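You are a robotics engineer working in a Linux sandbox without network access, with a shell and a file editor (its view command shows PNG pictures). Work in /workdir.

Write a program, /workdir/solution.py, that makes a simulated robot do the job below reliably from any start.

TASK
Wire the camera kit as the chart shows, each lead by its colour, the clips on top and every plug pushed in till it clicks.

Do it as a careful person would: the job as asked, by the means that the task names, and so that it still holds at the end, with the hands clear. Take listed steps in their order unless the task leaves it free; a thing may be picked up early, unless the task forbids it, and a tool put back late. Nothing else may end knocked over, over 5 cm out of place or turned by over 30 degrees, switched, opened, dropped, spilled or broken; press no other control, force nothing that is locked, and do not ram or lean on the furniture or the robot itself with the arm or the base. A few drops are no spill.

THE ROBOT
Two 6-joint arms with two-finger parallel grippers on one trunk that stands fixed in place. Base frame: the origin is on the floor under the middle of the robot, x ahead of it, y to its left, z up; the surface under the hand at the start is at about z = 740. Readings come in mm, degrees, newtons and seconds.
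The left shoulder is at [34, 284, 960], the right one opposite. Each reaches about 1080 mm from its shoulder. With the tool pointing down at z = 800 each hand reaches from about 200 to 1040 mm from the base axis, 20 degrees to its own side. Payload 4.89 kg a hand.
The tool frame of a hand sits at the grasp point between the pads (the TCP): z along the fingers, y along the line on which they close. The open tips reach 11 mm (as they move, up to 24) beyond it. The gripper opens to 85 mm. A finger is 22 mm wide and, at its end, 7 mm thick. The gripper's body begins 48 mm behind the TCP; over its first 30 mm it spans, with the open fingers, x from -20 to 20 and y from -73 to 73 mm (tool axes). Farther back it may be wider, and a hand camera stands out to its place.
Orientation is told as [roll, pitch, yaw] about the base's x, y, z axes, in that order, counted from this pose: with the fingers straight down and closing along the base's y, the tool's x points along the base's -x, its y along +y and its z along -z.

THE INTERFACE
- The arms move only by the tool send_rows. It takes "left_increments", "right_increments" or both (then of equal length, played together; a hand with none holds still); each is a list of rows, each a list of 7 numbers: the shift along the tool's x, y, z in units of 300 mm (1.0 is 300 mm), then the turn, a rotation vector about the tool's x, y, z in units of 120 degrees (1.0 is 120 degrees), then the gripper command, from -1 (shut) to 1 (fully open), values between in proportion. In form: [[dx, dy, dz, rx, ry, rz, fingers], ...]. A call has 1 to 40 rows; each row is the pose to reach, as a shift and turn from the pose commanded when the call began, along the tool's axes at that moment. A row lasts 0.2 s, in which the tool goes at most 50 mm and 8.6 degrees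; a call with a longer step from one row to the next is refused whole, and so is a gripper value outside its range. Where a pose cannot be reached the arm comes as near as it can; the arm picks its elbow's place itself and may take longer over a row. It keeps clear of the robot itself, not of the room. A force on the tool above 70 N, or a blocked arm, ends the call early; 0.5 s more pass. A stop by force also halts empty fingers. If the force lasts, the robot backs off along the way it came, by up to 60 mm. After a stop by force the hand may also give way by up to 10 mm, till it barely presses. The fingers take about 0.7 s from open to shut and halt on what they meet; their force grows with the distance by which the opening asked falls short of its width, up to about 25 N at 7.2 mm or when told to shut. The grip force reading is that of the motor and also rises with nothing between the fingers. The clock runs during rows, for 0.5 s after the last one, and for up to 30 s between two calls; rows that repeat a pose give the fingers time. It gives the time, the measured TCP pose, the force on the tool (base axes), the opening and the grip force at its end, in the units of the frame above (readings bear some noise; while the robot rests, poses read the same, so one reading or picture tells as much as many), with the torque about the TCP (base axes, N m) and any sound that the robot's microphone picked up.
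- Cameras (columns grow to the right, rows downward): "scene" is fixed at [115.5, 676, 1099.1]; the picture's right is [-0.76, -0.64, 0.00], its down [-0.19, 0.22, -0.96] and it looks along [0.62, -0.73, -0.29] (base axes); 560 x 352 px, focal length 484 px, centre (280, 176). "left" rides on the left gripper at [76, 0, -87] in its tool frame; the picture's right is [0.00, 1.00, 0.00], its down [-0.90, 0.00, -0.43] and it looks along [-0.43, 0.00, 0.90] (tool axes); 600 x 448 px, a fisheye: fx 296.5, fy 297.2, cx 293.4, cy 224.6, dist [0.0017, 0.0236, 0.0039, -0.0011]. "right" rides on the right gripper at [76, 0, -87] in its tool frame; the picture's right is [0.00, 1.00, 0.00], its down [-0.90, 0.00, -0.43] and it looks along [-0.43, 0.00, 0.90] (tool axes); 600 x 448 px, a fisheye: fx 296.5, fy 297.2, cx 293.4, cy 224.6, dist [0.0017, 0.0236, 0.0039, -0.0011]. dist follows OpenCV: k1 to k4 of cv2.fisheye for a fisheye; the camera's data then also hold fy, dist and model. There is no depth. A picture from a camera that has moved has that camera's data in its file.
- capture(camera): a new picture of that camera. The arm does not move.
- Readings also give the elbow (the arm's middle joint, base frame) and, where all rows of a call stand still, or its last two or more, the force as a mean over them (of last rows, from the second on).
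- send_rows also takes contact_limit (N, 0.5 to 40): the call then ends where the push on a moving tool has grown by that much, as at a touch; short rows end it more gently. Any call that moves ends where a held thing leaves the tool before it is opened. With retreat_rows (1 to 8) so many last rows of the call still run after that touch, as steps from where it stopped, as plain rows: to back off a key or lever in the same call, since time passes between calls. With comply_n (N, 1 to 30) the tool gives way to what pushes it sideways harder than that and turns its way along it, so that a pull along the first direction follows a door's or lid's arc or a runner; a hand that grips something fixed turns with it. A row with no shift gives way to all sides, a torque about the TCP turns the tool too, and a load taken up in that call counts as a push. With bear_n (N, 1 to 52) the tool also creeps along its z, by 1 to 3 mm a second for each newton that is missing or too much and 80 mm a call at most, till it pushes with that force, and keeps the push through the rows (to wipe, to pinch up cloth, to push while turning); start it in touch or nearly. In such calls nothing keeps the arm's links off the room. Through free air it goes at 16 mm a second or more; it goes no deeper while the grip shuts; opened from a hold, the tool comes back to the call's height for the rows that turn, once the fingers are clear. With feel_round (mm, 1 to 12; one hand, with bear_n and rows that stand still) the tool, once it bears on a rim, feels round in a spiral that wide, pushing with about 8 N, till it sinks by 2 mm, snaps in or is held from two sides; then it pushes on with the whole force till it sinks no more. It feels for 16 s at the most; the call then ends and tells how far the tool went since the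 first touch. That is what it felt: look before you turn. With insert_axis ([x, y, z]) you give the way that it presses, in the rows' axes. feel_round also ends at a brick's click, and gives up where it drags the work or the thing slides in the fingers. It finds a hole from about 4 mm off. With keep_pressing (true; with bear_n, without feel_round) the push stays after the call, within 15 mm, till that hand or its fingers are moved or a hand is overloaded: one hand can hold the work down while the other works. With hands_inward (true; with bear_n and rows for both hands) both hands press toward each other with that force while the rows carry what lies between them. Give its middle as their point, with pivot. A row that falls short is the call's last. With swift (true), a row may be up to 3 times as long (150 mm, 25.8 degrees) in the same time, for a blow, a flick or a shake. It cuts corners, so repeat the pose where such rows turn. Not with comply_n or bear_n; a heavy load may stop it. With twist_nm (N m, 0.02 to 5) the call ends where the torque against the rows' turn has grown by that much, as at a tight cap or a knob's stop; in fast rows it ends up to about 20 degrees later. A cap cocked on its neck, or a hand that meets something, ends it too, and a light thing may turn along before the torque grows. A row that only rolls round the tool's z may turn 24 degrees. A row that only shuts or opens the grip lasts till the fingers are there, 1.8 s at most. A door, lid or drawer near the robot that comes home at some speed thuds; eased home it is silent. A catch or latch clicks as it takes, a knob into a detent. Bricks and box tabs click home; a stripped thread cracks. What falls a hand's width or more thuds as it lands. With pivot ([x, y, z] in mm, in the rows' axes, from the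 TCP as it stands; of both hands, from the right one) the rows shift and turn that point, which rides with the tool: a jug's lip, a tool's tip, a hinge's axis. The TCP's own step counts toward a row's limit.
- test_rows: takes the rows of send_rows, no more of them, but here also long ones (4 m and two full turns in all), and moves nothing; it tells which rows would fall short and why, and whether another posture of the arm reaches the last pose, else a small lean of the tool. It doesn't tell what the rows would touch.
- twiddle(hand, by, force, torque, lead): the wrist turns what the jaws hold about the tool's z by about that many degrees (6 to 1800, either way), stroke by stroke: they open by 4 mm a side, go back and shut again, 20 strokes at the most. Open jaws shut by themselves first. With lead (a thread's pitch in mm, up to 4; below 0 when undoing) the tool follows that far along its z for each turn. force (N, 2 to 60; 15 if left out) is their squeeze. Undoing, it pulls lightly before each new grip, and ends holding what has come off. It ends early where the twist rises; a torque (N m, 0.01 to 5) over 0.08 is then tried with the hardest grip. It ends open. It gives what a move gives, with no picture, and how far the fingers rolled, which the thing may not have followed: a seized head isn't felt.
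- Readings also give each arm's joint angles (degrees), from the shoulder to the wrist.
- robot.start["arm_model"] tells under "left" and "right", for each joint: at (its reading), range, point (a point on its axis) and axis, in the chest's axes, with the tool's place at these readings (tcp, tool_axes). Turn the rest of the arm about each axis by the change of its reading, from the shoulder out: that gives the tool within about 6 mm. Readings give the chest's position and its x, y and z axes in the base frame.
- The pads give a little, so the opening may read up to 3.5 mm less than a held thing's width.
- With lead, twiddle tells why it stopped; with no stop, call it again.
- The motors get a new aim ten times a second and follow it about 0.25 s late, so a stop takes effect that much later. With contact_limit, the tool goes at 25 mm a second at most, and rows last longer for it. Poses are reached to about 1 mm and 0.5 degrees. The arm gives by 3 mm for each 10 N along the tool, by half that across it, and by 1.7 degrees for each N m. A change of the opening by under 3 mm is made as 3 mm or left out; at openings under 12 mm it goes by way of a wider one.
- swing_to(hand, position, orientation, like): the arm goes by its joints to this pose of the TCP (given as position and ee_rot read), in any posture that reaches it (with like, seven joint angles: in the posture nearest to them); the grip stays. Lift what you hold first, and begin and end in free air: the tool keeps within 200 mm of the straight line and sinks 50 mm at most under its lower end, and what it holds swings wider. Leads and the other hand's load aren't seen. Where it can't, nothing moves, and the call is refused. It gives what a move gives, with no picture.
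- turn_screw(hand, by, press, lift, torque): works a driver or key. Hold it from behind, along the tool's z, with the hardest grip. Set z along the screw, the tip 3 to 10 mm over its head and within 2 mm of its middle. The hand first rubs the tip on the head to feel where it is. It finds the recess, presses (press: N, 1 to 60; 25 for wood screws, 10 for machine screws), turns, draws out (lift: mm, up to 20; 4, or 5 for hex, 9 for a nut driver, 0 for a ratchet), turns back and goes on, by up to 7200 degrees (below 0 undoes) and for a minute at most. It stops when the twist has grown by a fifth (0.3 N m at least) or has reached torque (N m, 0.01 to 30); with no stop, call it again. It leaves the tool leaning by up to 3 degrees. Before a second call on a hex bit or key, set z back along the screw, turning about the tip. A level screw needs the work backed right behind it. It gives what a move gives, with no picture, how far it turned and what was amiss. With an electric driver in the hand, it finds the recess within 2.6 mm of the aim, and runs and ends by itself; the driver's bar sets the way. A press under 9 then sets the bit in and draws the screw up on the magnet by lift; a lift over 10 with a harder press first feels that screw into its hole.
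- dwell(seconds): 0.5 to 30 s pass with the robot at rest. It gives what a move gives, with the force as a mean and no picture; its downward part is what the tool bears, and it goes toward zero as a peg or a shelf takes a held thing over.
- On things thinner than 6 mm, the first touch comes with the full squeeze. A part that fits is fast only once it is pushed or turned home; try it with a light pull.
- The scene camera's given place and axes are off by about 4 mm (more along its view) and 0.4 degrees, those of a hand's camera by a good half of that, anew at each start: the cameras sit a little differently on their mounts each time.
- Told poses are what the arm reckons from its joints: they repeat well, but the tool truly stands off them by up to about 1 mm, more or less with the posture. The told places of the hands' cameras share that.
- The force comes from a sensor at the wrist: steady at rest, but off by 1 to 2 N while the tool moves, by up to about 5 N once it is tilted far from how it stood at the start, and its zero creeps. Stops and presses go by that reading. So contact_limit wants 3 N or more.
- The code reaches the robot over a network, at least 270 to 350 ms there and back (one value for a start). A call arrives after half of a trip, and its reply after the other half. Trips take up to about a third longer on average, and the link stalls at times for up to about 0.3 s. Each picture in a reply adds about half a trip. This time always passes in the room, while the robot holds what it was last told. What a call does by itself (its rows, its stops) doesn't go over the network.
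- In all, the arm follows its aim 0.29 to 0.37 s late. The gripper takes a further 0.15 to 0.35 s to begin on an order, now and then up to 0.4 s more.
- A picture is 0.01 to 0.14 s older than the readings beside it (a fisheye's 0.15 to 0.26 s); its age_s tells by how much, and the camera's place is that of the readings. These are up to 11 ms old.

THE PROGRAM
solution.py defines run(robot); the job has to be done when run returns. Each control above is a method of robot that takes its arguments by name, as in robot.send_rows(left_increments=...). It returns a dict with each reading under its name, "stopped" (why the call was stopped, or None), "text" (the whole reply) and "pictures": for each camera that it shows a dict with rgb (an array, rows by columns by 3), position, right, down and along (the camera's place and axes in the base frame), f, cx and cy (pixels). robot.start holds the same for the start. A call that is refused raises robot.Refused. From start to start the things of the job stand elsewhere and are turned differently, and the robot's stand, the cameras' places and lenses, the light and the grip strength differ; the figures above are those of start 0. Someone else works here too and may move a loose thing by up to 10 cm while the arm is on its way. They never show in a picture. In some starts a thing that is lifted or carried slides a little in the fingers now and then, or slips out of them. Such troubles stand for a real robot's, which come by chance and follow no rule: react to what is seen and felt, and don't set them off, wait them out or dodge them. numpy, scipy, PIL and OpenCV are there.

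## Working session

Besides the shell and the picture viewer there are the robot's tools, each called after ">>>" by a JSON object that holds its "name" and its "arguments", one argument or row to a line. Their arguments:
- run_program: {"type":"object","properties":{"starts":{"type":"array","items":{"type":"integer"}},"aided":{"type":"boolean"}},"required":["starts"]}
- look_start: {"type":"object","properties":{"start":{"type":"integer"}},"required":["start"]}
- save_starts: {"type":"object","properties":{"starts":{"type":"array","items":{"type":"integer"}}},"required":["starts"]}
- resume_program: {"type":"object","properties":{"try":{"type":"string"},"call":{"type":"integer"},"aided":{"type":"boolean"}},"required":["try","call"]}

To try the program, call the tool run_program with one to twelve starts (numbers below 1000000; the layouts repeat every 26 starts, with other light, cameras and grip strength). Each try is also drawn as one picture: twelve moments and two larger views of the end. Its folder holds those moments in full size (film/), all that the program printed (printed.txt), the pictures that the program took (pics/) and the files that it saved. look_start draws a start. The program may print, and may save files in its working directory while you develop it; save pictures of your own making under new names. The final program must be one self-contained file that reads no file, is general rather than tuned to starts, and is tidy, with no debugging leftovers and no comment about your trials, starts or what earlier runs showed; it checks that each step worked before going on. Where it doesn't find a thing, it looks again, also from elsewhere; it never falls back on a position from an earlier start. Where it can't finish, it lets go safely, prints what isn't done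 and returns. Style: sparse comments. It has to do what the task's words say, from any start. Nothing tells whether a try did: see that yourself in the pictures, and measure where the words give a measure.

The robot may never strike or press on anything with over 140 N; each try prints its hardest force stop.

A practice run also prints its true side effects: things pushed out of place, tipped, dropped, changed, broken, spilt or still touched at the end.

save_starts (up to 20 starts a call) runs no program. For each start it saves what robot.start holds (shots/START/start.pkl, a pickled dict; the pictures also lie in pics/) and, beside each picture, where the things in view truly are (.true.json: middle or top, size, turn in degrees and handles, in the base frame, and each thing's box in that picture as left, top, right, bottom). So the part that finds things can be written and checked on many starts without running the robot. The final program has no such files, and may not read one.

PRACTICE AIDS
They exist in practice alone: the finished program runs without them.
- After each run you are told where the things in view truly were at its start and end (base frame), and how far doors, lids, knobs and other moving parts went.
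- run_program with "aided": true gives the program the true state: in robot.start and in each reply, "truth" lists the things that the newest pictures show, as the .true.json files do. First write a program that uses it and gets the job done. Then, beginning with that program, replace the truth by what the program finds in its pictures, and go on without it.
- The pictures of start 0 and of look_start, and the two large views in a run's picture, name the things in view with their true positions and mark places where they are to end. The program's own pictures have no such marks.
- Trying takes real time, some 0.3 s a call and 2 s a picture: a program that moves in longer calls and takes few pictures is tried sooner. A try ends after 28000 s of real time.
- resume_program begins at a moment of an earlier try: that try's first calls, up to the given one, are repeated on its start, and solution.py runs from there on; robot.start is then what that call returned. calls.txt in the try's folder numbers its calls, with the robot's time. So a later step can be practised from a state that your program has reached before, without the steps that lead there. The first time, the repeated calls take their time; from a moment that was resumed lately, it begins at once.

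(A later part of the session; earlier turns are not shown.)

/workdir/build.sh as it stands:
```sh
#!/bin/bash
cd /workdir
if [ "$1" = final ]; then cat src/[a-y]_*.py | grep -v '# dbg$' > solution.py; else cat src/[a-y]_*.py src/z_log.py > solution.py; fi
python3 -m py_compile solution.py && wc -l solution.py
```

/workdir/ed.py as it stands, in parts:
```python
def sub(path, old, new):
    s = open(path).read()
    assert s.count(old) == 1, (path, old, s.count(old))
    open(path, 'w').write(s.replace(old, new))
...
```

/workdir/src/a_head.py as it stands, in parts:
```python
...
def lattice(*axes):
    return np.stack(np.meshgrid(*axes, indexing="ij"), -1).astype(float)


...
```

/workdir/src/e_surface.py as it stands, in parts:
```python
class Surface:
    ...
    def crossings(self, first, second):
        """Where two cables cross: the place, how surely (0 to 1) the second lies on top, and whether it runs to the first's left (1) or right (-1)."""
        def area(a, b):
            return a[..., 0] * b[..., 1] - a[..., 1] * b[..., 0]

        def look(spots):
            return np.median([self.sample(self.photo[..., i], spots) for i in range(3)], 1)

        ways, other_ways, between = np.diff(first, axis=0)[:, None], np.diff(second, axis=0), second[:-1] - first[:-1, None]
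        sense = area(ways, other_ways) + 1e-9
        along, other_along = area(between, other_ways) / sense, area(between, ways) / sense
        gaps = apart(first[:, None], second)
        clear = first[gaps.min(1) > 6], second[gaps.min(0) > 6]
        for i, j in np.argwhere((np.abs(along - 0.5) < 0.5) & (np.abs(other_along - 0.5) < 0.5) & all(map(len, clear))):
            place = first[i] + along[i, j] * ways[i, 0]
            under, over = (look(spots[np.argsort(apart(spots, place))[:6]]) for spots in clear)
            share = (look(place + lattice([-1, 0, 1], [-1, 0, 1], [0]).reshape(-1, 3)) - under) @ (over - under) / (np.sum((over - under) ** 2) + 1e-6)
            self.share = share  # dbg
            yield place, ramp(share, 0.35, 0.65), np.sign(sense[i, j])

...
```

```bash
cd /workdir; sed -n 385,650p src/g_job.py; cat src/z_log.py; cat sm.py
```

```text
                continue
            arrived = hand.move(*stops, step=25, contact_limit=np.clip(self.setbacks[self.lead], 6.0, 10.0))
            if hand.width < width - 2.5:
                return False
            if arrived:
                return True
            print("  snag", round(rise), hand.force, self.kit.local(hand.position).round())  # dbg
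        hand.back_toward(origin, 30)
        return False

    def shift(self, plug, socket):
        """Brings a plug to lie where it can be taken, by a hold on it or on its cable."""
        plan = self.plan_shift(plug, socket)
        if not plan:
            print("  no pull")  # dbg
            self.setbacks[plug.colour] += 2
            return
        hold, slide, goal, turn = plan
        if hold.width == CABLE or hold.hand is not self.hand:
            self.hover(hold)
        if hold.width == CABLE:
            hold.spot, hold.yaw, sure = self.surface.cable_at(plug.colour, hold.spot, hold.yaw)
            clutter = self.surface.clutter(self.surface.obstacles(all_but(plug.colour)), hold.spot, hold.yaw, CABLE).sum()
            print("  cable", self.kit.local(hold.spot)[:2].round(), round(hold.yaw), round(sure, 2), round(clutter))  # dbg
            if sure < 0.5 or clutter > hold.clutter + 1.5 * self.tolerance(plug.colour):
                self.misses.append(hold.spot)
                return
        taken = self.take(hold, 14)
        self.disturbed(plug.colour)
        if not taken:
            return
        start, yaw, lean = self.hand.aim
        if self.hand.move((start + 5 * UP, yaw, lean), (start + slide + 10 * UP, yaw, lean), step=10, contact_limit=5):
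            self.carry(at_height(goal, 25), yaw + turn, lean)
        else:
            print("  pull stopped", self.hand.force)  # dbg
            self.snags[plug.colour].append(start)
            self.hand.back_toward(start, 10)
        plug.at = plug.at + (self.hand.aim[0] - start) * [1, 1, 0]
        self.set_down()

    def ease(self):
        """Takes the push off a plug."""
        ahead = heading(self.kit.yaw)[0]
        if self.hand.force @ ahead < -4:
            self.hand.shift(0.16 * (self.hand.force @ ahead) * ahead)

    def push_in(self, shape, mouth, lean):
        """Feels the held plug's nose into the mouth and pushes it home; True at the click."""
        hand, yaw, since = self.hand, self.kit.yaw, len(self.sounds)
        ahead, left = heading(yaw)

        def depth():
            return (hand.position - mouth) @ ahead

        for attempt, (sideways, upward) in enumerate(((0, 1.1), (0, 3.4), (0, -1.3), (0, 5.6), (0, -3.6), (2.5, 1.1), (-2.5, 1.1))):
            aim = target = mouth + sideways * left + upward * UP
            for before in (10, 5) if attempt else (6,):
                hand.move((aim - before * ahead, yaw, lean), step=10)
                error = hand.aim[0] - hand.position
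                aim = target + error - (error @ ahead) * ahead
            hand.move((aim - 3 * ahead, yaw, lean), (aim + 8 * ahead, yaw, lean), step=2, contact_limit=10)
            print("  in", sideways, upward, round(depth(), 1), hand.force, self.sounds[since:])  # dbg
            if depth() < 0.27 * (shape.tip - shape.front):
                continue
            for tilt in (0, -3.5, 3.5, -6):
                if tilt:
                    hand.move((aim + (depth() - 0.5) * ahead, yaw, lean + tilt))
                hand.move((aim + 21 * ahead, yaw, lean + tilt), step=2, contact_limit=24)
                print("  home", tilt, self.kit.local(hand.position - mouth + self.kit.origin).round(1), hand.force, self.sounds[since:])  # dbg
                if self.clicked(since):
                    self.ease()
                    return True
                if depth() < 6 or hand.width < 10:
                    break
            if depth() >= 6:
                break
        hand.shift(-(depth() + 20) * ahead, step=4)
        return False

    def line_up(self, plug, socket, origin, axes):
        """Finds the held plug and the socket in a picture: the mouth and the lean that levels the plug, or None if they don't fit.

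        origin and axes tell how the plug is expected to sit in the tool frame.
        """
        hand, kit, shape = self.hand, self.kit, shape_of(plug.colour)
        ahead, left = heading(kit.yaw)
        mouth, lean = kit.socket(socket), hand.aim[2]
        for _ in range(3):
            view = hand.look()
            view.classify(kit.hidden(self.plugged))
            seen, seen_axes, dip, match = fit_held(view, shape, view.tcp + view.tool @ origin, axes @ view.tool.T)
            nose = seen + shape.tip * seen_axes[0]
            mouth, contrast = find_socket(view, kit, socket, mouth)
            print("  nose moved", (view.tool.T @ (nose - view.tcp) - hand.point).round(1), "dip", round(dip, 1), "match", round(match, 2), "socket", (mouth - kit.socket(socket)).round(1), round(contrast, 2), colour_held(view, seen, seen_axes), shape.keyed and clip_on_top(view, seen, seen_axes), hand.width)  # dbg
            plug.rolled = shape.keyed and not (shape.lies_flat(hand.width) and clip_on_top(view, seen, seen_axes))
            if plug.rolled or match < 0.5 or contrast < 0.4 or colour_held(view, seen, seen_axes) != plug.colour:
                return None
            # A finger may hide the edge of a mouth that lies to one side.
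            if abs((mouth - nose) @ left) < 1.2 + 2 * (contrast > 0.93):
                break
            hand.move((mouth - 20 * ahead, kit.yaw, lean))
        hand.point = view.tool.T @ (nose - view.tcp)
        level = lean - dip * ramp(abs(dip), 0.5, 2)
        home = mouth + (shape.tip - shape.front) * ahead + orientation(kit.yaw, level) @ (PINCH - hand.point), kit.yaw, level
        return (mouth, level) if -9 < dip < 16 and hand.stretch(*home) < 1.01 and not self.collides(*home, []) else None

    def take_aside(self, colour, socket):
        """Takes the held plug from its socket to a free place."""
        self.hand.point = PINCH
        place, yaw, lean = self.hand.aim
        places, cost = self.place_costs(Plug(colour, place, yaw), socket, yaw)
        self.carry(at_height(places[np.argmin(cost + 20 * (self.kit.local(places)[:, 0] > -75))], 25), yaw, lean)

    def lay_out(self, plug, socket):
        """Takes the held plug straight away from the lead's other end; bends in a cable roll its plug over, and this undoes them."""
        hand = self.hand
        hand.point = PINCH
        other = (self.other_ends(plug) + [plug])[0].at
        crowd = self.surface.crowd(self.in_the_way(plug))
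        options = []
        for slack, angle in product(range(80, 240, 30), range(100, 171, 10)):
            yaw = self.kit.yaw + angle * outward(plug.colour, socket)
            stop = at_height(other + (LEAD - slack) * heading(yaw)[0], 25), yaw, hand.aim[2]
            cost = 1.5 * self.surface.sample(crowd, stop[0][None])[0] + slack / 50 + abs(angle - 140) / 60
            cost += 2 * ramp(apart(stop[0], plug.at), 90, 30) + self.chance.uniform(0, 0.2 * self.setbacks[plug.colour])
            options.append((cost + 20 * (not self.kit.on_worktop(stop[0], 25) or hand.stretch(*stop) > 1), stop))
        print("  lay out", self.kit.local(min(options, key=lambda option: option[0])[1][0]).round(), round(min(options, key=lambda option: option[0])[1][1]), round(min(o[0] for o in options), 1))  # dbg
        self.carry(*min(options, key=lambda option: option[0])[1])

    def connect(self, plug, socket, hold):
        """Takes a plug and plugs it in; one that doesn't go in is laid down again."""
        colour, shape, hand = plug.colour, shape_of(plug.colour), hold.hand
        if hand is not self.hand:
            self.hover(hold)
        taken = self.take(hold, 0.55 * hold.width)
        self.disturbed(colour)
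        if not taken:
            return False
        self.loose[colour] = [other for other in self.loose[colour] if apart(other.at, plug.at) > 10]
        tcp, tool = hand.measured
        origin, axes = tool.T @ (at_height(plug.at, shape.half_height) - tcp) * [1, 0, 1], orientation(0, hold.lean)
        hand.point = origin + shape.tip * axes[0]
        plug.rolled = shape.keyed and not shape.lies_flat(hand.width)
        if not plug.rolled and self.carry(self.kit.socket(socket, 20), self.kit.yaw, hold.lean):
            aim = self.line_up(plug, socket, origin, axes)
            if aim and self.push_in(shape, *aim):
                self.plugged[socket] = hand, aim[0]
                self.snags[colour].clear()
                hand.let_go(NARROW)
                return True
            if not plug.rolled:
                self.take_aside(colour, socket)
        else:  # dbg
            print("  carry failed", hand.force, hand.width, hand.reply["stopped"])  # dbg
        if plug.rolled:
            self.lay_out(plug, socket)
        self.set_down()
        self.loose[colour].append(Plug(colour, at_height(hand.aim[0], shape.half_height), hand.aim[1]))
        return False

    def step(self, colour):
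        """Plugs in one end of a lead, or else brings a plug to lie better; whether a plug went in."""
        plugs = self.locate(colour)
        print(colour, self.setbacks[colour], [(self.kit.local(p.at)[:2].round().tolist(), round(p.yaw), round(float(p.score), 2)) for p in plugs])  # dbg
        if not plugs:
            return False
        glimpsed, socket = self.next_end(colour, plugs)
        plug = self.close_look(glimpsed, socket) if glimpsed.score else glimpsed
        if plug is None:
            print("  gone")  # dbg
            if self.setbacks[colour] % 2:
                self.shift(Plug(colour, glimpsed.at, glimpsed.yaw), socket)
            return False
        for name in self.open_sockets(colour):
            if self.kit.encloses(name, plug):
                print("  is in", name)  # dbg
                self.plugged[name] = self.hand, self.kit.socket(name)
                self.loose[colour].remove(plug)
                self.press(name)
                return name in self.plugged
        hold = self.hold_on(plug, socket)
        print("  close", socket, self.kit.local(plug.at)[:2].round(1), round(plug.yaw), round(plug.score, 2), self.surface.clutter(self.in_the_way(plug), plug.at, plug.yaw, 14, 28, True).round(), hold and (hold.hand.side, round(apart(hold.spot, plug.at)), bool(hold.raised), hold.lean))  # dbg
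        if hold:
            return self.connect(plug, socket, hold)
        self.shift(plug, socket)
        return False

    # Checking

    def sees_plug(self, socket):
        """Whether the hand, right above a socket, sees the lead's boot there."""
        view = self.hand.look()
        view.classify(self.kit.hidden(self.plugged))
        colour = next(colour for colour, sockets in CHART.items() if socket in sockets)
        boot = self.plugged[socket][1] + lattice(np.arange(-42, -27, 2), np.arange(-6, 7)) @ np.array(heading(self.kit.yaw))
        print("  sees", view.sample(view.unmasked[colour], boot + 3 * UP).max(1).mean())  # dbg
        return view.sample(view.unmasked[colour], boot + 3 * UP).max(1).mean() > 0.75

    def press(self, socket):
        """Takes a seated plug once more and pushes it home; the socket counts as open again if there is none."""
        (hand, mouth), yaw = self.plugged[socket], self.kit.yaw
        ahead, left = heading(yaw)
        lean = min(LEANS, key=lambda lean: self.effort(hand, (mouth - 15 * ahead, yaw, lean)) - lean)
        self.use(hand)
        hand.travel(at_height(mouth - 25 * ahead, HOVER - 25), yaw, lean)
        tight = any(0 < abs(SOCKETS[socket] - other) < 32 for other in SOCKETS.values())
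        hand.opening = NARROW if tight else 30.0
        for before, sideways in ((25, 0), (19, 3), (19, -3)):
            place = mouth - before * ahead + 2.5 * tight * UP
            hand.move((place + sideways * left + 20 * UP, yaw, lean), step=12)
            hand.move((place + sideways * left, yaw, lean), step=4, contact_limit=4)
            if hand.position[2] < place[2] + 3.5:
                if sideways:
                    hand.shift(-sideways * left)
                hand.grip(0.0)
                there = hand.width > 11
                if there:
                    hand.shift(16 * ahead, step=2, contact_limit=22)
                    self.ease()
                break
        else:
            hand.move((mouth - 25 * ahead + 30 * UP, yaw, lean), step=12)
            there = self.sees_plug(socket)
        print("press", socket, hand.width, self.kit.local(hand.position - mouth + self.kit.origin).round(1), there, self.sounds)  # dbg
        hand.let_go(NARROW)
        if not there:
            del self.plugged[socket]

    def check(self):
        """Pushes every plug home again, since a tug on a lead draws its plugs out without a sound."""
        self.sounds.clear()
        for socket in sorted(self.plugged, key=lambda name: (self.plugged[name][0] is not self.hand, SOCKETS[name])):
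            self.press(socket)

    def work(self):
        for _ in range(60):
            if len(self.plugged) < len(SOCKETS) and not self.heard("pop"):
                self.lead = self.next_lead()
                done = self.step(self.lead)
                self.setbacks[self.lead] = 0 if done else self.setbacks[self.lead] + 1
            else:
                self.check()
                if len(self.plugged) == len(SOCKETS) and not self.heard("pop"):
                    return

    def finish(self):
        if self.hand and self.hand.opening == 0:
            self.set_down()
        for hand in self.hands:
            self.park(hand)


def run(robot):
    job = Job(robot)
    try:
        if job.survey():
            job.work()
    except robot.Refused as refusal:
        print("a move was refused:", refusal)
    job.finish()
    missing = [name for name in SOCKETS if name not in job.plugged]
    if missing:
        print("not done: no plug in", ", ".join(missing))


_run = run
def run(robot):
    import pickle, time, traceback
    log = []
    def strip(r):
        r = dict(r)
        if r.get("pictures"):
            r["pictures"] = {k: {a: b for a, b in p.items() if a != "rgb"} for k, p in r["pictures"].items()}
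        return r
    class Spy:
        start = robot.start
        Refused = robot.Refused
        def __getattr__(self, name):
            def call(**kw):
                t = time.time()
                if log and log[-1][2].get('t', 0) > 1200:
                    raise SystemExit('debug cap')
                r = getattr(robot, name)(**kw)
                log.append((name, kw, strip(r), time.time() - t))
                return r
            return call
    import builtins
    def say(*a):
        with open("say.txt", "a") as f:
            builtins.print(f"[{len(log)}]", *a, file=f)
        if "not done" in str(a[0]) or a[0] == "real":
            builtins.print(*a)
    globals()["print"] = say
    t0 = time.time()
    try:
        _run(Spy())
    except SystemExit:
        say('not done: debug cap')
    finally:
        pickle.dump((strip(robot.start), log), open("log.pkl", "wb"))
        say("real", round(time.time() - t0), "in calls", round(sum(x[3] for x in log)), "pictures", sum(x[0] == "capture" for x in log), round(sum(x[3] for x in log if x[0] == "capture")))
"""Summary of runs by their debug prints."""
import glob, re, sys, pickle, numpy as np
for d in sorted(sum((glob.glob('runs/'+a+'*') for a in sys.argv[1:]),[]), key=lambda d:(d[5:8], int(d.split('start')[1]))):
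    t=open(d+'/say.txt').read(); st,log=pickle.load(open(d+'/log.pkl','rb'))
    heard=[str(x[2].get('heard')) for x in log if x[2].get('heard')]
    n=lambda p: len(re.findall(p,t))
    stops=[x[2]['stopped'].split(': ')[-1][:30] for x in log if x[2].get('stopped') and 'as was asked' not in x[2]['stopped']]
    print(d[5:], 't', round(max(x[2].get('t',0) for x in log)), 'steps', n(r'\] order'), 'shift', n('pull plan'), 'stopped', n('pull stopped'), 'nopull', n('no pull'), 'nohold', n('no hold'), 'gone', n('gone'), 'carryfail', n('carry failed'), 'looks', n('nose moved'), 'first', n(r'in 0 1.1'), 'retry', n(r'  in ')-n(r'in 0 1.1'), 'tilt', n(r'home -?[36]'), 'press', n(r'\] press'), 'heard', {h:heard.count(h) for h in set(heard)}, set(stops) or '', 'NOT DONE' if 'not done' in t else '')
```

```bash
cd /workdir; cat ed.py; cat > /tmp/e1.py <<'EOF'
from ed import *
sub(E, '''        """Where two cables cross: the place, how surely (0 to 1) the second lies on top, and whether it runs to the first's left (1) or right (-1)."""
''', '''        """Where two cables cross: the place, how surely (0 to 1) the second lies on top, and its way (1 to the first's left, else -1)."""
''')
sub(E, '''            share = (look(place + lattice([-1, 0, 1], [-1, 0, 1], [0]).reshape(-1, 3)) - under) @ (over - under) / (np.sum((over - under) ** 2) + 1e-6)
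''', '''            top = look(place + lattice([-1, 0, 1], [-1, 0, 1], [0]).reshape(-1, 3))
            share = (top - under) @ (over - under) / (np.sum((over - under) ** 2) + 1e-6)
''')
EOF
PYTHONPATH=. python3 /tmp/e1.py; ./build.sh
```

```text
def sub(path, old, new):
    s = open(path).read()
    assert s.count(old) == 1, (path, old, s.count(old))
    open(path, 'w').write(s.replace(old, new))
def between(path, a, b, new):
    s = open(path).read()
    i = s.index(a); j = s.index(b, i)
    open(path, 'w').write(s[:i] + new + s[j:])
A, B, C, D, E, F, G = ['src/' + n for n in 'a_head.py b_cam.py c_kit.py d_plug.py e_surface.py f_hand.py g_job.py'.split()]
1522 solution.py
```

>>> {"name": "run_program", "arguments": {
  "starts": [130,131,133,136,138,139,141,147,148,152,154,116]
}}

```text
start 130: the program ran to its end; ended at 638 s after 281 calls; force stops 0; side effects: none; picture: runs/034_start130/film.png
truly, at the start (base frame, mm): red lead middle [562.0, 169.0, 743.0]; red plug middle [701.0, 219.0, 747.0], turned -95.0 degrees; red plug middle [674.0, 71.0, 746.0], turned -104.0 degrees; yellow lead middle [586.0, 266.0, 744.0]; yellow plug middle [670.0, 380.0, 746.0], turned -63.0 degrees; yellow plug middle [731.0, 268.0, 746.0], turned -63.0 degrees; green lead middle [664.0, -15.0, 743.0]; green plug middle [775.0, 74.0, 746.0], turned -78.0 degrees; green plug middle [803.0, -51.0, 746.0], turned -78.0 degrees; blue lead middle [523.0, -109.0, 743.0]; blue plug middle [641.0, -40.0, 747.0], turned -89.0 degrees; blue plug middle [660.0, -162.0, 746.0], turned -86.0 degrees; black lead middle [651.0, -342.0, 743.0]; black plug middle [791.0, -365.0, 746.0], turned -126.0 degrees; black plug middle [716.0, -468.0, 746.0], turned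 -126.0 degrees
truly, at the end (base frame, mm): red lead middle [710.0, 192.0, 750.0]; red plug middle [819.0, 340.0, 766.0], turned -90.0 degrees; red plug middle [818.0, 45.0, 766.0], turned -90.0 degrees; yellow lead middle [697.0, 123.0, 753.0]; yellow plug middle [818.0, 235.0, 766.0], turned -90.0 degrees; yellow plug middle [818.0, 16.0, 766.0], turned -90.0 degrees; green lead middle [693.0, 47.0, 751.0]; green plug middle [818.0, 130.0, 766.0], turned -90.0 degrees; green plug middle [818.0, -42.0, 766.0], turned -90.0 degrees; blue lead middle [692.0, -135.0, 750.0]; blue plug middle [819.0, -73.0, 766.0], turned -90.0 degrees; blue plug middle [818.0, -205.0, 766.0], turned -90.0 degrees; black lead middle [707.0, -248.0, 752.0]; black plug middle [817.0, -108.0, 766.0], turned -90.0 degrees; black plug middle [817.0, -392.0, 766.0], turned -90.0 degrees
real 1465 in calls 1377 pictures 40 132

start 131: the program ran to its end; ended at 665 s after 301 calls; force stops 0; side effects: none; picture: runs/034_start131/film.png
truly, at the start (base frame, mm): red lead middle [535.0, 192.0, 744.0]; red plug middle [646.0, 285.0, 747.0], turned -76.0 degrees; red plug middle [674.0, 154.0, 746.0], turned -79.0 degrees; yellow lead middle [610.0, 435.0, 743.0]; yellow plug middle [746.0, 479.0, 746.0], turned -99.0 degrees; yellow plug middle [726.0, 352.0, 746.0], turned -99.0 degrees; green lead middle [595.0, 193.0, 744.0]; green plug middle [738.0, 176.0, 746.0], turned -125.0 degrees; green plug middle [666.0, 69.0, 747.0], turned -122.0 degrees; blue lead middle [562.0, -20.0, 744.0]; blue plug middle [699.0, -23.0, 746.0], turned -121.0 degrees; blue plug middle [643.0, -149.0, 746.0], turned -124.0 degrees; black lead middle [505.0, -150.0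, 743.0]; black plug middle [602.0, -27.0, 746.0], turned -54.0 degrees; black plug middle [643.0, -192.0, 746.0], turned -81.0 degrees
truly, at the end (base frame, mm): red lead middle [660.0, 337.0, 753.0]; red plug middle [768.0, 490.0, 766.0], turned -90.0 degrees; red plug middle [768.0, 195.0, 766.0], turned -90.0 degrees; yellow lead middle [654.0, 301.0, 753.0]; yellow plug middle [768.0, 385.0, 766.0], turned -90.0 degrees; yellow plug middle [768.0, 166.0, 766.0], turned -90.0 degrees; green lead middle [643.0, 188.0, 751.0]; green plug middle [769.0, 280.0, 766.0], turned -90.0 degrees; green plug middle [768.0, 108.0, 766.0], turned -90.0 degrees; blue lead middle [641.0, 12.0, 751.0]; blue plug middle [768.0, 77.0, 766.0], turned -90.0 degrees; blue plug middle [769.0, -55.0, 766.0], turned -90.0 degrees; black lead middle [657.0, -100.0, 750.0]; black plug middle [767.0, 42.0, 766.0], turned -90.0 degrees; black plug middle [767.0, -242.0, 766.0], turned -90.0 degrees
real 1548 in calls 1458 pictures 46 157

start 133: the program ran to its end; ended at 588 s after 258 calls; force stops 0; side effects: none; picture: runs/034_start133/film.png
truly, at the start (base frame, mm): red lead middle [572.0, 109.0, 744.0]; red plug middle [705.0, 190.0, 746.0], turned -81.0 degrees; red plug middle [694.0, 49.0, 746.0], turned -84.0 degrees; yellow lead middle [528.0, 427.0, 743.0]; yellow plug middle [662.0, 476.0, 746.0], turned -97.0 degrees; yellow plug middle [648.0, 349.0, 746.0], turned -97.0 degrees; green lead middle [621.0, 6.0, 744.0]; green plug middle [710.0, 116.0, 746.0], turned -69.0 degrees; green plug middle [765.0, 2.0, 746.0], turned -66.0 degrees; blue lead middle [622.0, -119.0, 743.0]; blue plug middle [740.0, -37.0, 747.0], turned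 -83.0 degrees; blue plug middle [758.0, -168.0, 746.0], turned -83.0 degrees; black lead middle [553.0, -111.0, 745.0]; black plug middle [694.0, -92.0, 747.0], turned -104.0 degrees; black plug middle [653.0, -210.0, 746.0], turned -109.0 degrees
truly, at the end (base frame, mm): red lead middle [710.0, 293.0, 750.0]; red plug middle [819.0, 440.0, 766.0], turned -90.0 degrees; red plug middle [819.0, 145.0, 766.0], turned -90.0 degrees; yellow lead middle [697.0, 223.0, 753.0]; yellow plug middle [819.0, 335.0, 766.0], turned -90.0 degrees; yellow plug middle [818.0, 116.0, 766.0], turned -89.0 degrees; green lead middle [693.0, 144.0, 751.0]; green plug middle [819.0, 230.0, 766.0], turned -90.0 degrees; green plug middle [819.0, 58.0, 766.0], turned -90.0 degrees; blue lead middle [692.0, -37.0, 750.0]; blue plug middle [818.0, 27.0, 765.0], turned -90.0 degrees; blue plug middle [819.0, -105.0, 766.0], turned -90.0 degrees; black lead middle [707.0, -150.0, 752.0]; black plug middle [817.0, -8.0, 766.0], turned -90.0 degrees; black plug middle [817.0, -292.0, 766.0], turned -90.0 degrees
real 1270 in calls 1196 pictures 34 109

start 136: the program ran to its end; ended at 643 s after 294 calls; force stops 0; side effects: none; picture: runs/034_start136/film.png
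truly, at the start (base frame, mm): red lead middle [604.0, 158.0, 744.0]; red plug middle [721.0, 236.0, 746.0], turned -80.0 degrees; red plug middle [743.0, 111.0, 746.0], turned -86.0 degrees; yellow lead middle [570.0, 520.0, 743.0]; yellow plug middle [714.0, 517.0, 746.0], turned -118.0 degrees; yellow plug middle [654.0, 404.0, 746.0], turned -118.0 degrees; green lead middle [582.0, 58.0, 744.0]; green plug middle [727.0, 68.0, 747.0], turned -115.0 degrees; green plug middle [672.0, -52.0, 746.0], turned -109.0 degrees; blue lead middle [531.0, -72.0, 744.0]; blue plug middle [635.0, 41.0, 747.0], turned -67.0 degrees; blue plug middle [669.0, -103.0, 746.0], turned -75.0 degrees; black lead middle [566.0, -243.0, 743.0]; black plug middle [674.0, -151.0, 746.0], turned -76.0 degrees; black plug middle [704.0, -276.0, 746.0], turned -76.0 degrees; wiring chart middle [1016.0, 122.0, 873.0], turned -91.0 degrees
truly, at the end (base frame, mm): red lead middle [660.0, 337.0, 753.0]; red plug middle [769.0, 490.0, 766.0], turned -90.0 degrees; red plug middle [769.0, 195.0, 766.0], turned -90.0 degrees; yellow lead middle [654.0, 301.0, 750.0]; yellow plug middle [769.0, 385.0, 766.0], turned -90.0 degrees; yellow plug middle [768.0, 166.0, 766.0], turned -90.0 degrees; green lead middle [646.0, 175.0, 751.0]; green plug middle [769.0, 280.0, 766.0], turned -90.0 degrees; green plug middle [769.0, 108.0, 766.0], turned -90.0 degrees; blue lead middle [644.0, 27.0, 751.0]; blue plug middle [769.0, 77.0, 766.0], turned -90.0 degrees; blue plug middle [769.0, -55.0, 766.0], turned -90.0 degrees; black lead middle [657.0, -100.0, 752.0]; black plug middle [767.0, 42.0, 766.0], turned -90.0 degrees; black plug middle [767.0, -242.0, 766.0], turned -90.0 degrees
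real 1458 in calls 1379 pictures 42 139

start 138: the program ran to its end; ended at 678 s after 324 calls; force stops 0; side effects: none; picture: runs/034_start138/film.png
truly, at the start (base frame, mm): red lead middle [662.0, 49.0, 747.0]; red plug middle [799.0, 109.0, 746.0], turned -100.0 degrees; red plug middle [776.0, -17.0, 746.0], turned -100.0 degrees; yellow lead middle [523.0, 125.0, 744.0]; yellow plug middle [621.0, 245.0, 746.0], turned -60.0 degrees; yellow plug middle [654.0, 116.0, 746.0], turned -62.0 degrees; green lead middle [558.0, -12.0, 743.0]; green plug middle [665.0, 40.0, 747.0], turned -101.0 degrees; green plug middle [703.0, -72.0, 746.0], turned -89.0 degrees; blue lead middle [660.0, -245.0, 744.0]; blue plug middle [751.0, -135.0, 746.0], turned -66.0 degrees; blue plug middle [803.0, -252.0, 746.0], turned -66.0 degrees; black lead middle [596.0, -312.0, 743.0]; black plug middle [715.0, -235.0, 746.0], turned -84.0 degrees; black plug middle [728.0, -363.0, 746.0], turned -84.0 degrees
truly, at the end (base frame, mm): red lead middle [711.0, 186.0, 751.0]; red plug middle [819.0, 340.0, 766.0], turned -90.0 degrees; red plug middle [818.0, 45.0, 766.0], turned -90.0 degrees; yellow lead middle [699.0, 116.0, 753.0]; yellow plug middle [818.0, 235.0, 766.0], turned -90.0 degrees; yellow plug middle [818.0, 16.0, 766.0], turned -88.0 degrees; green lead middle [694.0, 57.0, 751.0]; green plug middle [819.0, 130.0, 766.0], turned -90.0 degrees; green plug middle [819.0, -42.0, 766.0], turned -90.0 degrees; blue lead middle [692.0, -135.0, 750.0]; blue plug middle [819.0, -73.0, 766.0], turned -90.0 degrees; blue plug middle [819.0, -205.0, 766.0], turned -90.0 degrees; black lead middle [707.0, -251.0, 752.0]; black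 plug middle [817.0, -108.0, 766.0], turned -90.0 degrees; black plug middle [817.0, -392.0, 766.0], turned -90.0 degrees
real 1579 in calls 1458 pictures 48 147

start 139: the program ran to its end; ended at 610 s after 262 calls; force stops 0; side effects: none; picture: runs/034_start139/film.png
truly, at the start (base frame, mm): red lead middle [684.0, 348.0, 743.0]; red plug middle [827.0, 349.0, 746.0], turned -116.0 degrees; red plug middle [772.0, 234.0, 746.0], turned -116.0 degrees; yellow lead middle [708.0, 288.0, 748.0]; yellow plug middle [789.0, 405.0, 747.0], turned -62.0 degrees; yellow plug middle [848.0, 292.0, 746.0], turned -62.0 degrees; green lead middle [692.0, -52.0, 744.0]; green plug middle [783.0, 60.0, 746.0], turned -65.0 degrees; green plug middle [834.0, -58.0, 746.0], turned -67.0 degrees; blue lead middle [604.0, -27.0, 744.0]; blue plug middle [684.0, 91.0, 746.0], turned -62.0 degrees; blue plug middle [748.0, -21.0, 746.0], turned -61.0 degrees; black lead middle [682.0, -189.0, 744.0]; black plug middle [822.0, -169.0, 746.0], turned -108.0 degrees; black plug middle [782.0, -291.0, 746.0], turned -109.0 degrees
truly, at the end (base frame, mm): red lead middle [759.0, 341.0, 753.0]; red plug middle [869.0, 490.0, 766.0], turned -90.0 degrees; red plug middle [869.0, 195.0, 766.0], turned -90.0 degrees; yellow lead middle [749.0, 279.0, 752.0]; yellow plug middle [869.0, 385.0, 766.0], turned -90.0 degrees; yellow plug middle [868.0, 166.0, 766.0], turned -89.0 degrees; green lead middle [760.0, 148.0, 755.0]; green plug middle [868.0, 280.0, 766.0], turned -89.0 degrees; green plug middle [869.0, 108.0, 766.0], turned -90.0 degrees; blue lead middle [761.0, 58.0, 750.0]; blue plug middle [869.0, 77.0, 766.0], turned -90.0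 degrees; blue plug middle [869.0, -55.0, 766.0], turned -90.0 degrees; black lead middle [772.0, -68.0, 757.0]; black plug middle [867.0, 42.0, 766.0], turned -90.0 degrees; black plug middle [867.0, -242.0, 766.0], turned -91.0 degrees
real 1488 in calls 1399 pictures 35 118

start 141: the program ran to its end; ended at 590 s after 260 calls; force stops 0; side effects: none; picture: runs/034_start141/film.png
truly, at the start (base frame, mm): red lead middle [682.0, 71.0, 744.0]; red plug middle [773.0, 115.0, 746.0], turned -70.0 degrees; red plug middle [816.0, -5.0, 746.0], turned -70.0 degrees; yellow lead middle [562.0, 208.0, 743.0]; yellow plug middle [694.0, 262.0, 746.0], turned -94.0 degrees; yellow plug middle [685.0, 135.0, 746.0], turned -94.0 degrees; green lead middle [673.0, -168.0, 744.0]; green plug middle [770.0, -66.0, 746.0], turned -69.0 degrees; green plug middle [818.0, -184.0, 746.0], turned -70.0 degrees; blue lead middle [556.0, -123.0, 743.0]; blue plug middle [682.0, -56.0, 746.0], turned -88.0 degrees; blue plug middle [685.0, -183.0, 746.0], turned -88.0 degrees; black lead middle [609.0, -363.0, 743.0]; black plug middle [694.0, -258.0, 746.0], turned -69.0 degrees; black plug middle [750.0, -355.0, 746.0], turned -61.0 degrees
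truly, at the end (base frame, mm): red lead middle [773.0, 217.0, 749.0]; red plug middle [869.0, 340.0, 766.0], turned -90.0 degrees; red plug middle [868.0, 45.0, 766.0], turned -90.0 degrees; yellow lead middle [747.0, 127.0, 750.0]; yellow plug middle [869.0, 235.0, 766.0], turned -90.0 degrees; yellow plug middle [868.0, 16.0, 766.0], turned -90.0 degrees; green lead middle [743.0, 47.0, 752.0]; green plug middle [869.0, 130.0, 766.0], turned -90.0 degrees; green plug middle [869.0, -42.0, 766.0], turned -90.0 degrees; blue lead middle [741.0, -143.0, 751.0]; blue plug middle [869.0, -73.0, 766.0], turned -90.0 degrees; blue plug middle [869.0, -205.0, 766.0], turned -90.0 degrees; black lead middle [757.0, -250.0, 750.0]; black plug middle [867.0, -108.0, 766.0], turned -90.0 degrees; black plug middle [867.0, -392.0, 766.0], turned -90.0 degrees
real 1302 in calls 1213 pictures 34 111

start 147: the program ran to its end; ended at 669 s after 301 calls; force stops 0; side effects: none; picture: runs/034_start147/film.png
truly, at the start (base frame, mm): red lead middle [584.0, 157.0, 743.0]; red plug middle [727.0, 169.0, 746.0], turned -112.0 degrees; red plug middle [680.0, 50.0, 746.0], turned -112.0 degrees; yellow lead middle [643.0, 325.0, 743.0]; yellow plug middle [748.0, 422.0, 746.0], turned -74.0 degrees; yellow plug middle [784.0, 300.0, 746.0], turned -74.0 degrees; green lead middle [656.0, 115.0, 743.0]; green plug middle [799.0, 135.0, 746.0], turned -110.0 degrees; green plug middle [756.0, 15.0, 746.0], turned -110.0 degrees; blue lead middle [572.0, -155.0, 743.0]; blue plug middle [700.0, -82.0, 746.0], turned -88.0 degrees; blue plug middle [699.0, -223.0, 751.0], turned -89.0 degrees; black lead middle [635.0, -262.0, 744.0]; black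 plug middle [775.0, -271.0, 746.0], turned -120.0 degrees; black plug middle [712.0, -382.0, 746.0], turned -121.0 degrees
truly, at the end (base frame, mm): red lead middle [711.0, 231.0, 753.0]; red plug middle [819.0, 390.0, 766.0], turned -90.0 degrees; red plug middle [818.0, 95.0, 766.0], turned -90.0 degrees; yellow lead middle [702.0, 198.0, 751.0]; yellow plug middle [818.0, 285.0, 766.0], turned -90.0 degrees; yellow plug middle [819.0, 66.0, 766.0], turned -90.0 degrees; green lead middle [698.0, 118.0, 750.0]; green plug middle [819.0, 180.0, 766.0], turned -90.0 degrees; green plug middle [819.0, 8.0, 766.0], turned -90.0 degrees; blue lead middle [692.0, -83.0, 750.0]; blue plug middle [819.0, -23.0, 766.0], turned -90.0 degrees; blue plug middle [819.0, -155.0, 766.0], turned -90.0 degrees; black lead middle [707.0, -201.0, 752.0]; black plug middle [817.0, -58.0, 766.0], turned -90.0 degrees; black plug middle [817.0, -342.0, 766.0], turned -90.0 degrees
real 1500 in calls 1407 pictures 43 137

start 148: the program ran to its end; ended at 588 s after 257 calls; force stops 0; side effects: none; picture: runs/034_start148/film.png
truly, at the start (base frame, mm): red lead middle [586.0, 72.0, 743.0]; red plug middle [693.0, 167.0, 746.0], turned -75.0 degrees; red plug middle [726.0, 44.0, 746.0], turned -75.0 degrees; yellow lead middle [565.0, 157.0, 744.0]; yellow plug middle [698.0, 211.0, 746.0], turned -94.0 degrees; yellow plug middle [688.0, 84.0, 746.0], turned -94.0 degrees; green lead middle [592.0, -135.0, 744.0]; green plug middle [678.0, -17.0, 746.0], turned -61.0 degrees; green plug middle [732.0, -132.0, 746.0], turned -63.0 degrees; blue lead middle [566.0, -210.0, 743.0]; blue plug middle [644.0, -90.0, 746.0], turned -56.0 degrees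; blue plug middle [709.0, -200.0, 746.0], turned -59.0 degrees; black lead middle [514.0, -362.0, 743.0]; black plug middle [623.0, -271.0, 746.0], turned -76.0 degrees; black plug middle [651.0, -396.0, 746.0], turned -77.0 degrees
truly, at the end (base frame, mm): red lead middle [710.0, 136.0, 753.0]; red plug middle [819.0, 290.0, 766.0], turned -90.0 degrees; red plug middle [819.0, -5.0, 766.0], turned -90.0 degrees; yellow lead middle [704.0, 99.0, 752.0]; yellow plug middle [819.0, 185.0, 766.0], turned -90.0 degrees; yellow plug middle [818.0, -34.0, 766.0], turned -90.0 degrees; green lead middle [693.0, -1.0, 752.0]; green plug middle [819.0, 80.0, 766.0], turned -90.0 degrees; green plug middle [819.0, -92.0, 766.0], turned -90.0 degrees; blue lead middle [692.0, -184.0, 750.0]; blue plug middle [819.0, -123.0, 766.0], turned -90.0 degrees; blue plug middle [819.0, -255.0, 766.0], turned -90.0 degrees; black lead middle [707.0, -300.0, 751.0]; black plug middle [817.0, -158.0, 766.0], turned -90.0 degrees; black plug middle [817.0, -442.0, 766.0], turned -90.0 degrees
real 1321 in calls 1249 pictures 34 111

start 152: the program ran to its end; ended at 655 s after 297 calls; force stops 0; side effects: none; picture: runs/034_start152/film.png
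truly, at the start (base frame, mm): red lead middle [495.0, 240.0, 743.0]; red plug middle [635.0, 285.0, 746.0], turned -96.0 degrees; red plug middle [606.0, 151.0, 746.0], turned -103.0 degrees; yellow lead middle [577.0, 301.0, 744.0]; yellow plug middle [679.0, 405.0, 746.0], turned -73.0 degrees; yellow plug middle [716.0, 282.0, 746.0], turned -68.0 degrees; green lead middle [570.0, 81.0, 743.0]; green plug middle [713.0, 81.0, 746.0], turned -116.0 degrees; green plug middle [657.0, -34.0, 746.0], turned -116.0 degrees; blue lead middle [465.0, 104.0, 744.0]; blue plug middle [602.0, 92.0, 747.0], turned -123.0 degrees; blue plug middle [547.0, -17.0, 746.0], turned -121.0 degrees; black lead middle [502.0, -205.0, 743.0]; black plug middle [586.0, -91.0, 746.0], turned -63.0 degrees; black plug middle [644.0, -205.0, 746.0], turned -63.0 degrees
truly, at the end (base frame, mm): red lead middle [661.0, 332.0, 752.0]; red plug middle [769.0, 490.0, 766.0], turned -90.0 degrees; red plug middle [769.0, 195.0, 766.0], turned -90.0 degrees; yellow lead middle [652.0, 298.0, 750.0]; yellow plug middle [769.0, 385.0, 766.0], turned -90.0 degrees; yellow plug middle [768.0, 166.0, 766.0], turned -90.0 degrees; green lead middle [644.0, 187.0, 752.0]; green plug middle [769.0, 280.0, 766.0], turned -90.0 degrees; green plug middle [769.0, 108.0, 766.0], turned -90.0 degrees; blue lead middle [646.0, 34.0, 751.0]; blue plug middle [769.0, 77.0, 766.0], turned -90.0 degrees; blue plug middle [769.0, -55.0, 766.0], turned -90.0 degrees; black lead middle [657.0, -100.0, 752.0]; black plug middle [767.0, 42.0, 766.0], turned -90.0 degrees; black plug middle [767.0, -242.0, 766.0], turned -90.0 degrees
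real 1474 in calls 1365 pictures 44 140

start 154: the program ran to its end; ended at 624 s after 281 calls; force stops 0; side effects: none; picture: runs/034_start154/film.png
truly, at the start (base frame, mm): red lead middle [636.0, 14.0, 743.0]; red plug middle [779.0, 41.0, 746.0], turned -104.0 degrees; red plug middle [737.0, -91.0, 746.0], turned -110.0 degrees; yellow lead middle [657.0, 149.0, 743.0]; yellow plug middle [771.0, 235.0, 746.0], turned -79.0 degrees; yellow plug middle [796.0, 110.0, 746.0], turned -79.0 degrees; green lead middle [621.0, -128.0, 744.0]; green plug middle [709.0, -6.0, 747.0], turned -61.0 degrees; green plug middle [766.0, -141.0, 746.0], turned -68.0 degrees; blue lead middle [583.0, -197.0, 744.0]; blue plug middle [723.0, -187.0, 747.0], turned -116.0 degrees; blue plug middle [677.0, -310.0, 746.0], turned -111.0 degrees; black lead middle [551.0, -449.0, 743.0]; black plug middle [664.0, -363.0, 746.0], turned -79.0 degrees; black plug middle [687.0, -489.0, 746.0], turned -79.0 degrees
truly, at the end (base frame, mm): red lead middle [711.0, 132.0, 754.0]; red plug middle [819.0, 290.0, 766.0], turned -90.0 degrees; red plug middle [818.0, -5.0, 765.0], turned -91.0 degrees; yellow lead middle [701.0, 97.0, 752.0]; yellow plug middle [819.0, 185.0, 766.0], turned -90.0 degrees; yellow plug middle [818.0, -34.0, 766.0], turned -90.0 degrees; green lead middle [693.0, -4.0, 750.0]; green plug middle [819.0, 80.0, 766.0], turned -90.0 degrees; green plug middle [819.0, -92.0, 766.0], turned -90.0 degrees; blue lead middle [692.0, -185.0, 750.0]; blue plug middle [819.0, -123.0, 766.0], turned -90.0 degrees; blue plug middle [819.0, -255.0, 766.0], turned -90.0 degrees; black lead middle [707.0, -300.0, 751.0]; black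 plug middle [817.0, -158.0, 766.0], turned -90.0 degrees
real 1399 in calls 1296 pictures 40 126

start 116: the program ran to its end; ended at 623 s after 293 calls; force stops 0; side effects: none; picture: runs/034_start116/film.png
truly, at the start (base frame, mm): red lead middle [727.0, 163.0, 748.0]; red plug middle [841.0, 247.0, 746.0], turned -82.0 degrees; red plug middle [859.0, 120.0, 747.0], turned -82.0 degrees; yellow lead middle [647.0, 305.0, 743.0]; yellow plug middle [788.0, 326.0, 746.0], turned -108.0 degrees; yellow plug middle [748.0, 204.0, 746.0], turned -108.0 degrees; green lead middle [667.0, 33.0, 743.0]; green plug middle [790.0, 106.0, 746.0], turned -86.0 degrees; green plug middle [800.0, -22.0, 746.0], turned -86.0 degrees; blue lead middle [698.0, -117.0, 743.0]; blue plug middle [833.0, -69.0, 746.0], turned -97.0 degrees; blue plug middle [817.0, -196.0, 746.0], turned -97.0 degrees; black lead middle [693.0, -282.0, 743.0]; black plug middle [832.0, -252.0, 746.0], turned -104.0 degrees; black plug middle [800.0, -376.0, 746.0], turned -104.0 degrees
truly, at the end (base frame, mm): red lead middle [768.0, 222.0, 759.0]; red plug middle [869.0, 390.0, 766.0], turned -90.0 degrees; red plug middle [868.0, 95.0, 766.0], turned -90.0 degrees; yellow lead middle [748.0, 187.0, 753.0]; yellow plug middle [869.0, 285.0, 766.0], turned -90.0 degrees; yellow plug middle [869.0, 66.0, 766.0], turned -90.0 degrees; green lead middle [758.0, 53.0, 754.0]; green plug middle [869.0, 180.0, 766.0], turned -90.0 degrees; green plug middle [869.0, 8.0, 766.0], turned -90.0 degrees; blue lead middle [741.0, -85.0, 751.0]; blue plug middle [869.0, -23.0, 766.0], turned -90.0 degrees; blue plug middle [869.0, -155.0, 766.0], turned -90.0 degrees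; black lead middle [757.0, -200.0, 752.0]; black plug middle [867.0, -58.0, 766.0], turned -90.0 degrees; black plug middle [867.0, -342.0, 766.0], turned -90.0 degrees
real 1415 in calls 1310 pictures 42 136
```

```bash
cd /workdir; python3 sm.py 034; cp -r src old/src_v10_034
```

```text
034_start116 t 623 steps 12 shift 2 stopped 1 nopull 0 nohold 0 gone 0 carryfail 0 looks 10 first 10 retry 0 tilt 0 press 10 heard {'snap': 10}  
034_start130 t 638 steps 11 shift 1 stopped 0 nopull 0 nohold 0 gone 0 carryfail 0 looks 10 first 10 retry 0 tilt 0 press 10 heard {'snap': 10}  
034_start131 t 665 steps 12 shift 2 stopped 0 nopull 0 nohold 0 gone 0 carryfail 0 looks 15 first 10 retry 0 tilt 0 press 10 heard {'snap': 10}  
034_start133 t 587 steps 10 shift 0 stopped 0 nopull 0 nohold 0 gone 0 carryfail 0 looks 10 first 10 retry 0 tilt 0 press 10 heard {'snap': 10}  
034_start136 t 642 steps 12 shift 2 stopped 0 nopull 0 nohold 0 gone 0 carryfail 0 looks 13 first 10 retry 0 tilt 0 press 10 heard {'snap': 10}  
034_start138 t 678 steps 14 shift 4 stopped 0 nopull 0 nohold 1 gone 0 carryfail 0 looks 10 first 10 retry 0 tilt 0 press 10 heard {'snap': 10}  
034_start139 t 610 steps 10 shift 0 stopped 0 nopull 0 nohold 0 gone 0 carryfail 0 looks 10 first 10 retry 0 tilt 1 press 10 heard {'snap': 10}  
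034_start141 t 590 steps 10 shift 0 stopped 0 nopull 0 nohold 0 gone 0 carryfail 0 looks 10 first 10 retry 0 tilt 0 press 10 heard {'snap': 10}  
034_start147 t 669 steps 13 shift 3 stopped 0 nopull 0 nohold 2 gone 0 carryfail 0 looks 11 first 10 retry 0 tilt 0 press 10 heard {'snap': 10}  
034_start148 t 588 steps 10 shift 0 stopped 0 nopull 0 nohold 0 gone 0 carryfail 0 looks 10 first 10 retry 0 tilt 0 press 10 heard {'snap': 10}  
034_start152 t 654 steps 14 shift 2 stopped 0 nopull 2 nohold 0 gone 0 carryfail 0 looks 10 first 10 retry 0 tilt 0 press 10 heard {'snap': 10}  
034_start154 t 624 steps 11 shift 1 stopped 0 nopull 0 nohold 0 gone 0 carryfail 0 looks 10 first 10 retry 0 tilt 0 press 10 heard {'snap': 10}  
```

View /workdir/runs/034_start154/film.png

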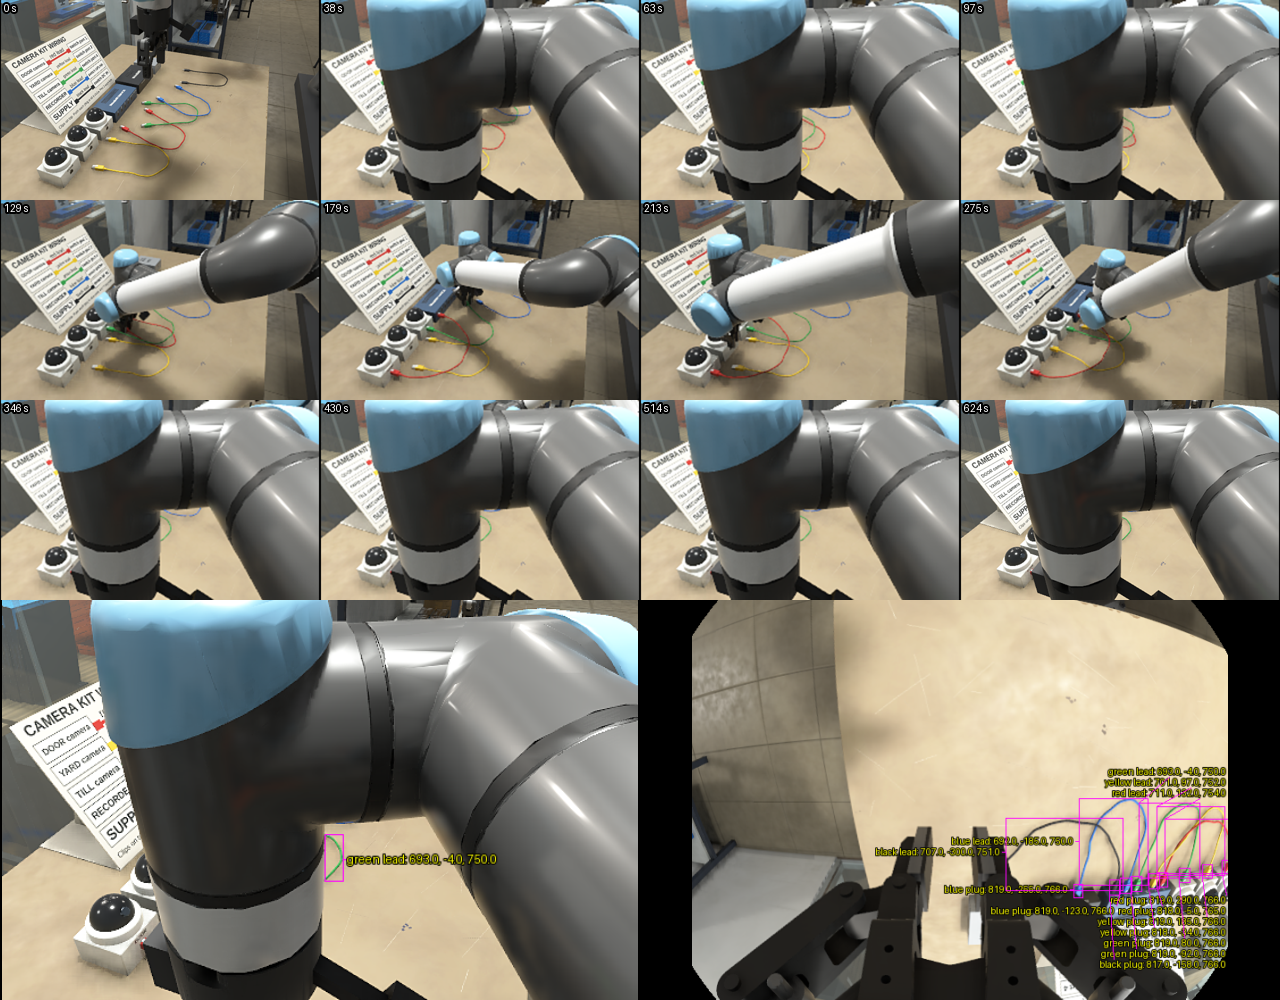

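```bash
cd /workdir; ./build.sh final; python3 -m pyflakes solution.py 2>&1 | head; grep -n "print(" solution.py; awk 'length>140' solution.py | wc -l; awk '{print length}' solution.py | sort -n | tail -3; python3 - <<'EOF'
import ast,re
src=open('/workdir/solution.py').read()
t=ast.parse(src)
names=set()
for n in ast.walk(t):
    if isinstance(n,(ast.FunctionDef,ast.ClassDef)): names.add(n.name)
    if isinstance(n,ast.Name) and isinstance(n.ctx,ast.Store): names.add(n.id)
    if isinstance(n,ast.Attribute) and isinstance(n.ctx,ast.Store): names.add(n.attr)
    if isinstance(n,ast.arg): names.add(n.arg)
    if isinstance(n,ast.alias): names.add(n.asname or n.name)
for k in sorted(names):
    if len(re.findall(r'\b'+re.escape(k)+r'\b',src))<2: print('unused',k)
# unused locals per function
for f in ast.walk(t):
    if isinstance(f,ast.FunctionDef):
        st={n.id for n in ast.walk(f) if isinstance(n,ast.Name) and isinstance(n.ctx,ast.Store)}|{a.arg for a in f.args.args}
        ld={n.id for n in ast.walk(f) if isinstance(n,ast.Name) and isinstance(n.ctx,ast.Load)}
        u=st-ld-{'_','self'}
        if u: print(f.name,u)
EOF
grep -n "#" solution.py
```

```text
1460 solution.py
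python3.13: No module named pyflakes
1456:        print("a move was refused:", refusal)
1460:        print("not done: no plug in", ", ".join(missing))
4
144
147
148
14:# Each lead's sockets, the left one first.
23:# The kit's front, counted to the left from the switch's port 1.
26:# Right end, left end, depth, and the front's lightness and blueness against the table.
34:# The part of the table that leads may lie on, in the kit's axes.
36:# A lead's length between the points that the fingers take.
40:# The point between the shut pads that takes a plug's axis, and the fingertips, in the tool frame.
113:# Edges of an open pad in the tool frame, y from its face: ends, way to the brighter side, samples.
155:    # Direction of each colour from the table's, in log(R/G) and log(B/G), and how far it has to lie.
198:        # Glare and clips leave pale gaps in a plug's colour.
470:# The edges that the hand's camera sees on a plug between the pads.
556:            # A cable sags from a seated plug to the table.
654:# Boxes round the nearly shut gripper and its camera: from, to, half width, and height over the fingertips from, to.
871:        # For each socket that is done, the hand that did it and where that hand found it.
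893:    # Getting about
917:    # Looking
1014:    # Choosing
1135:            # A cable that lies right under this one is hidden, but would be taken with it.
1151:                # The plug follows the hand, but a cable that is pushed back springs out again.
1173:    # Handling
1304:            # A finger may hide the edge of a mouth that lies to one side.
1387:    # Checking
```

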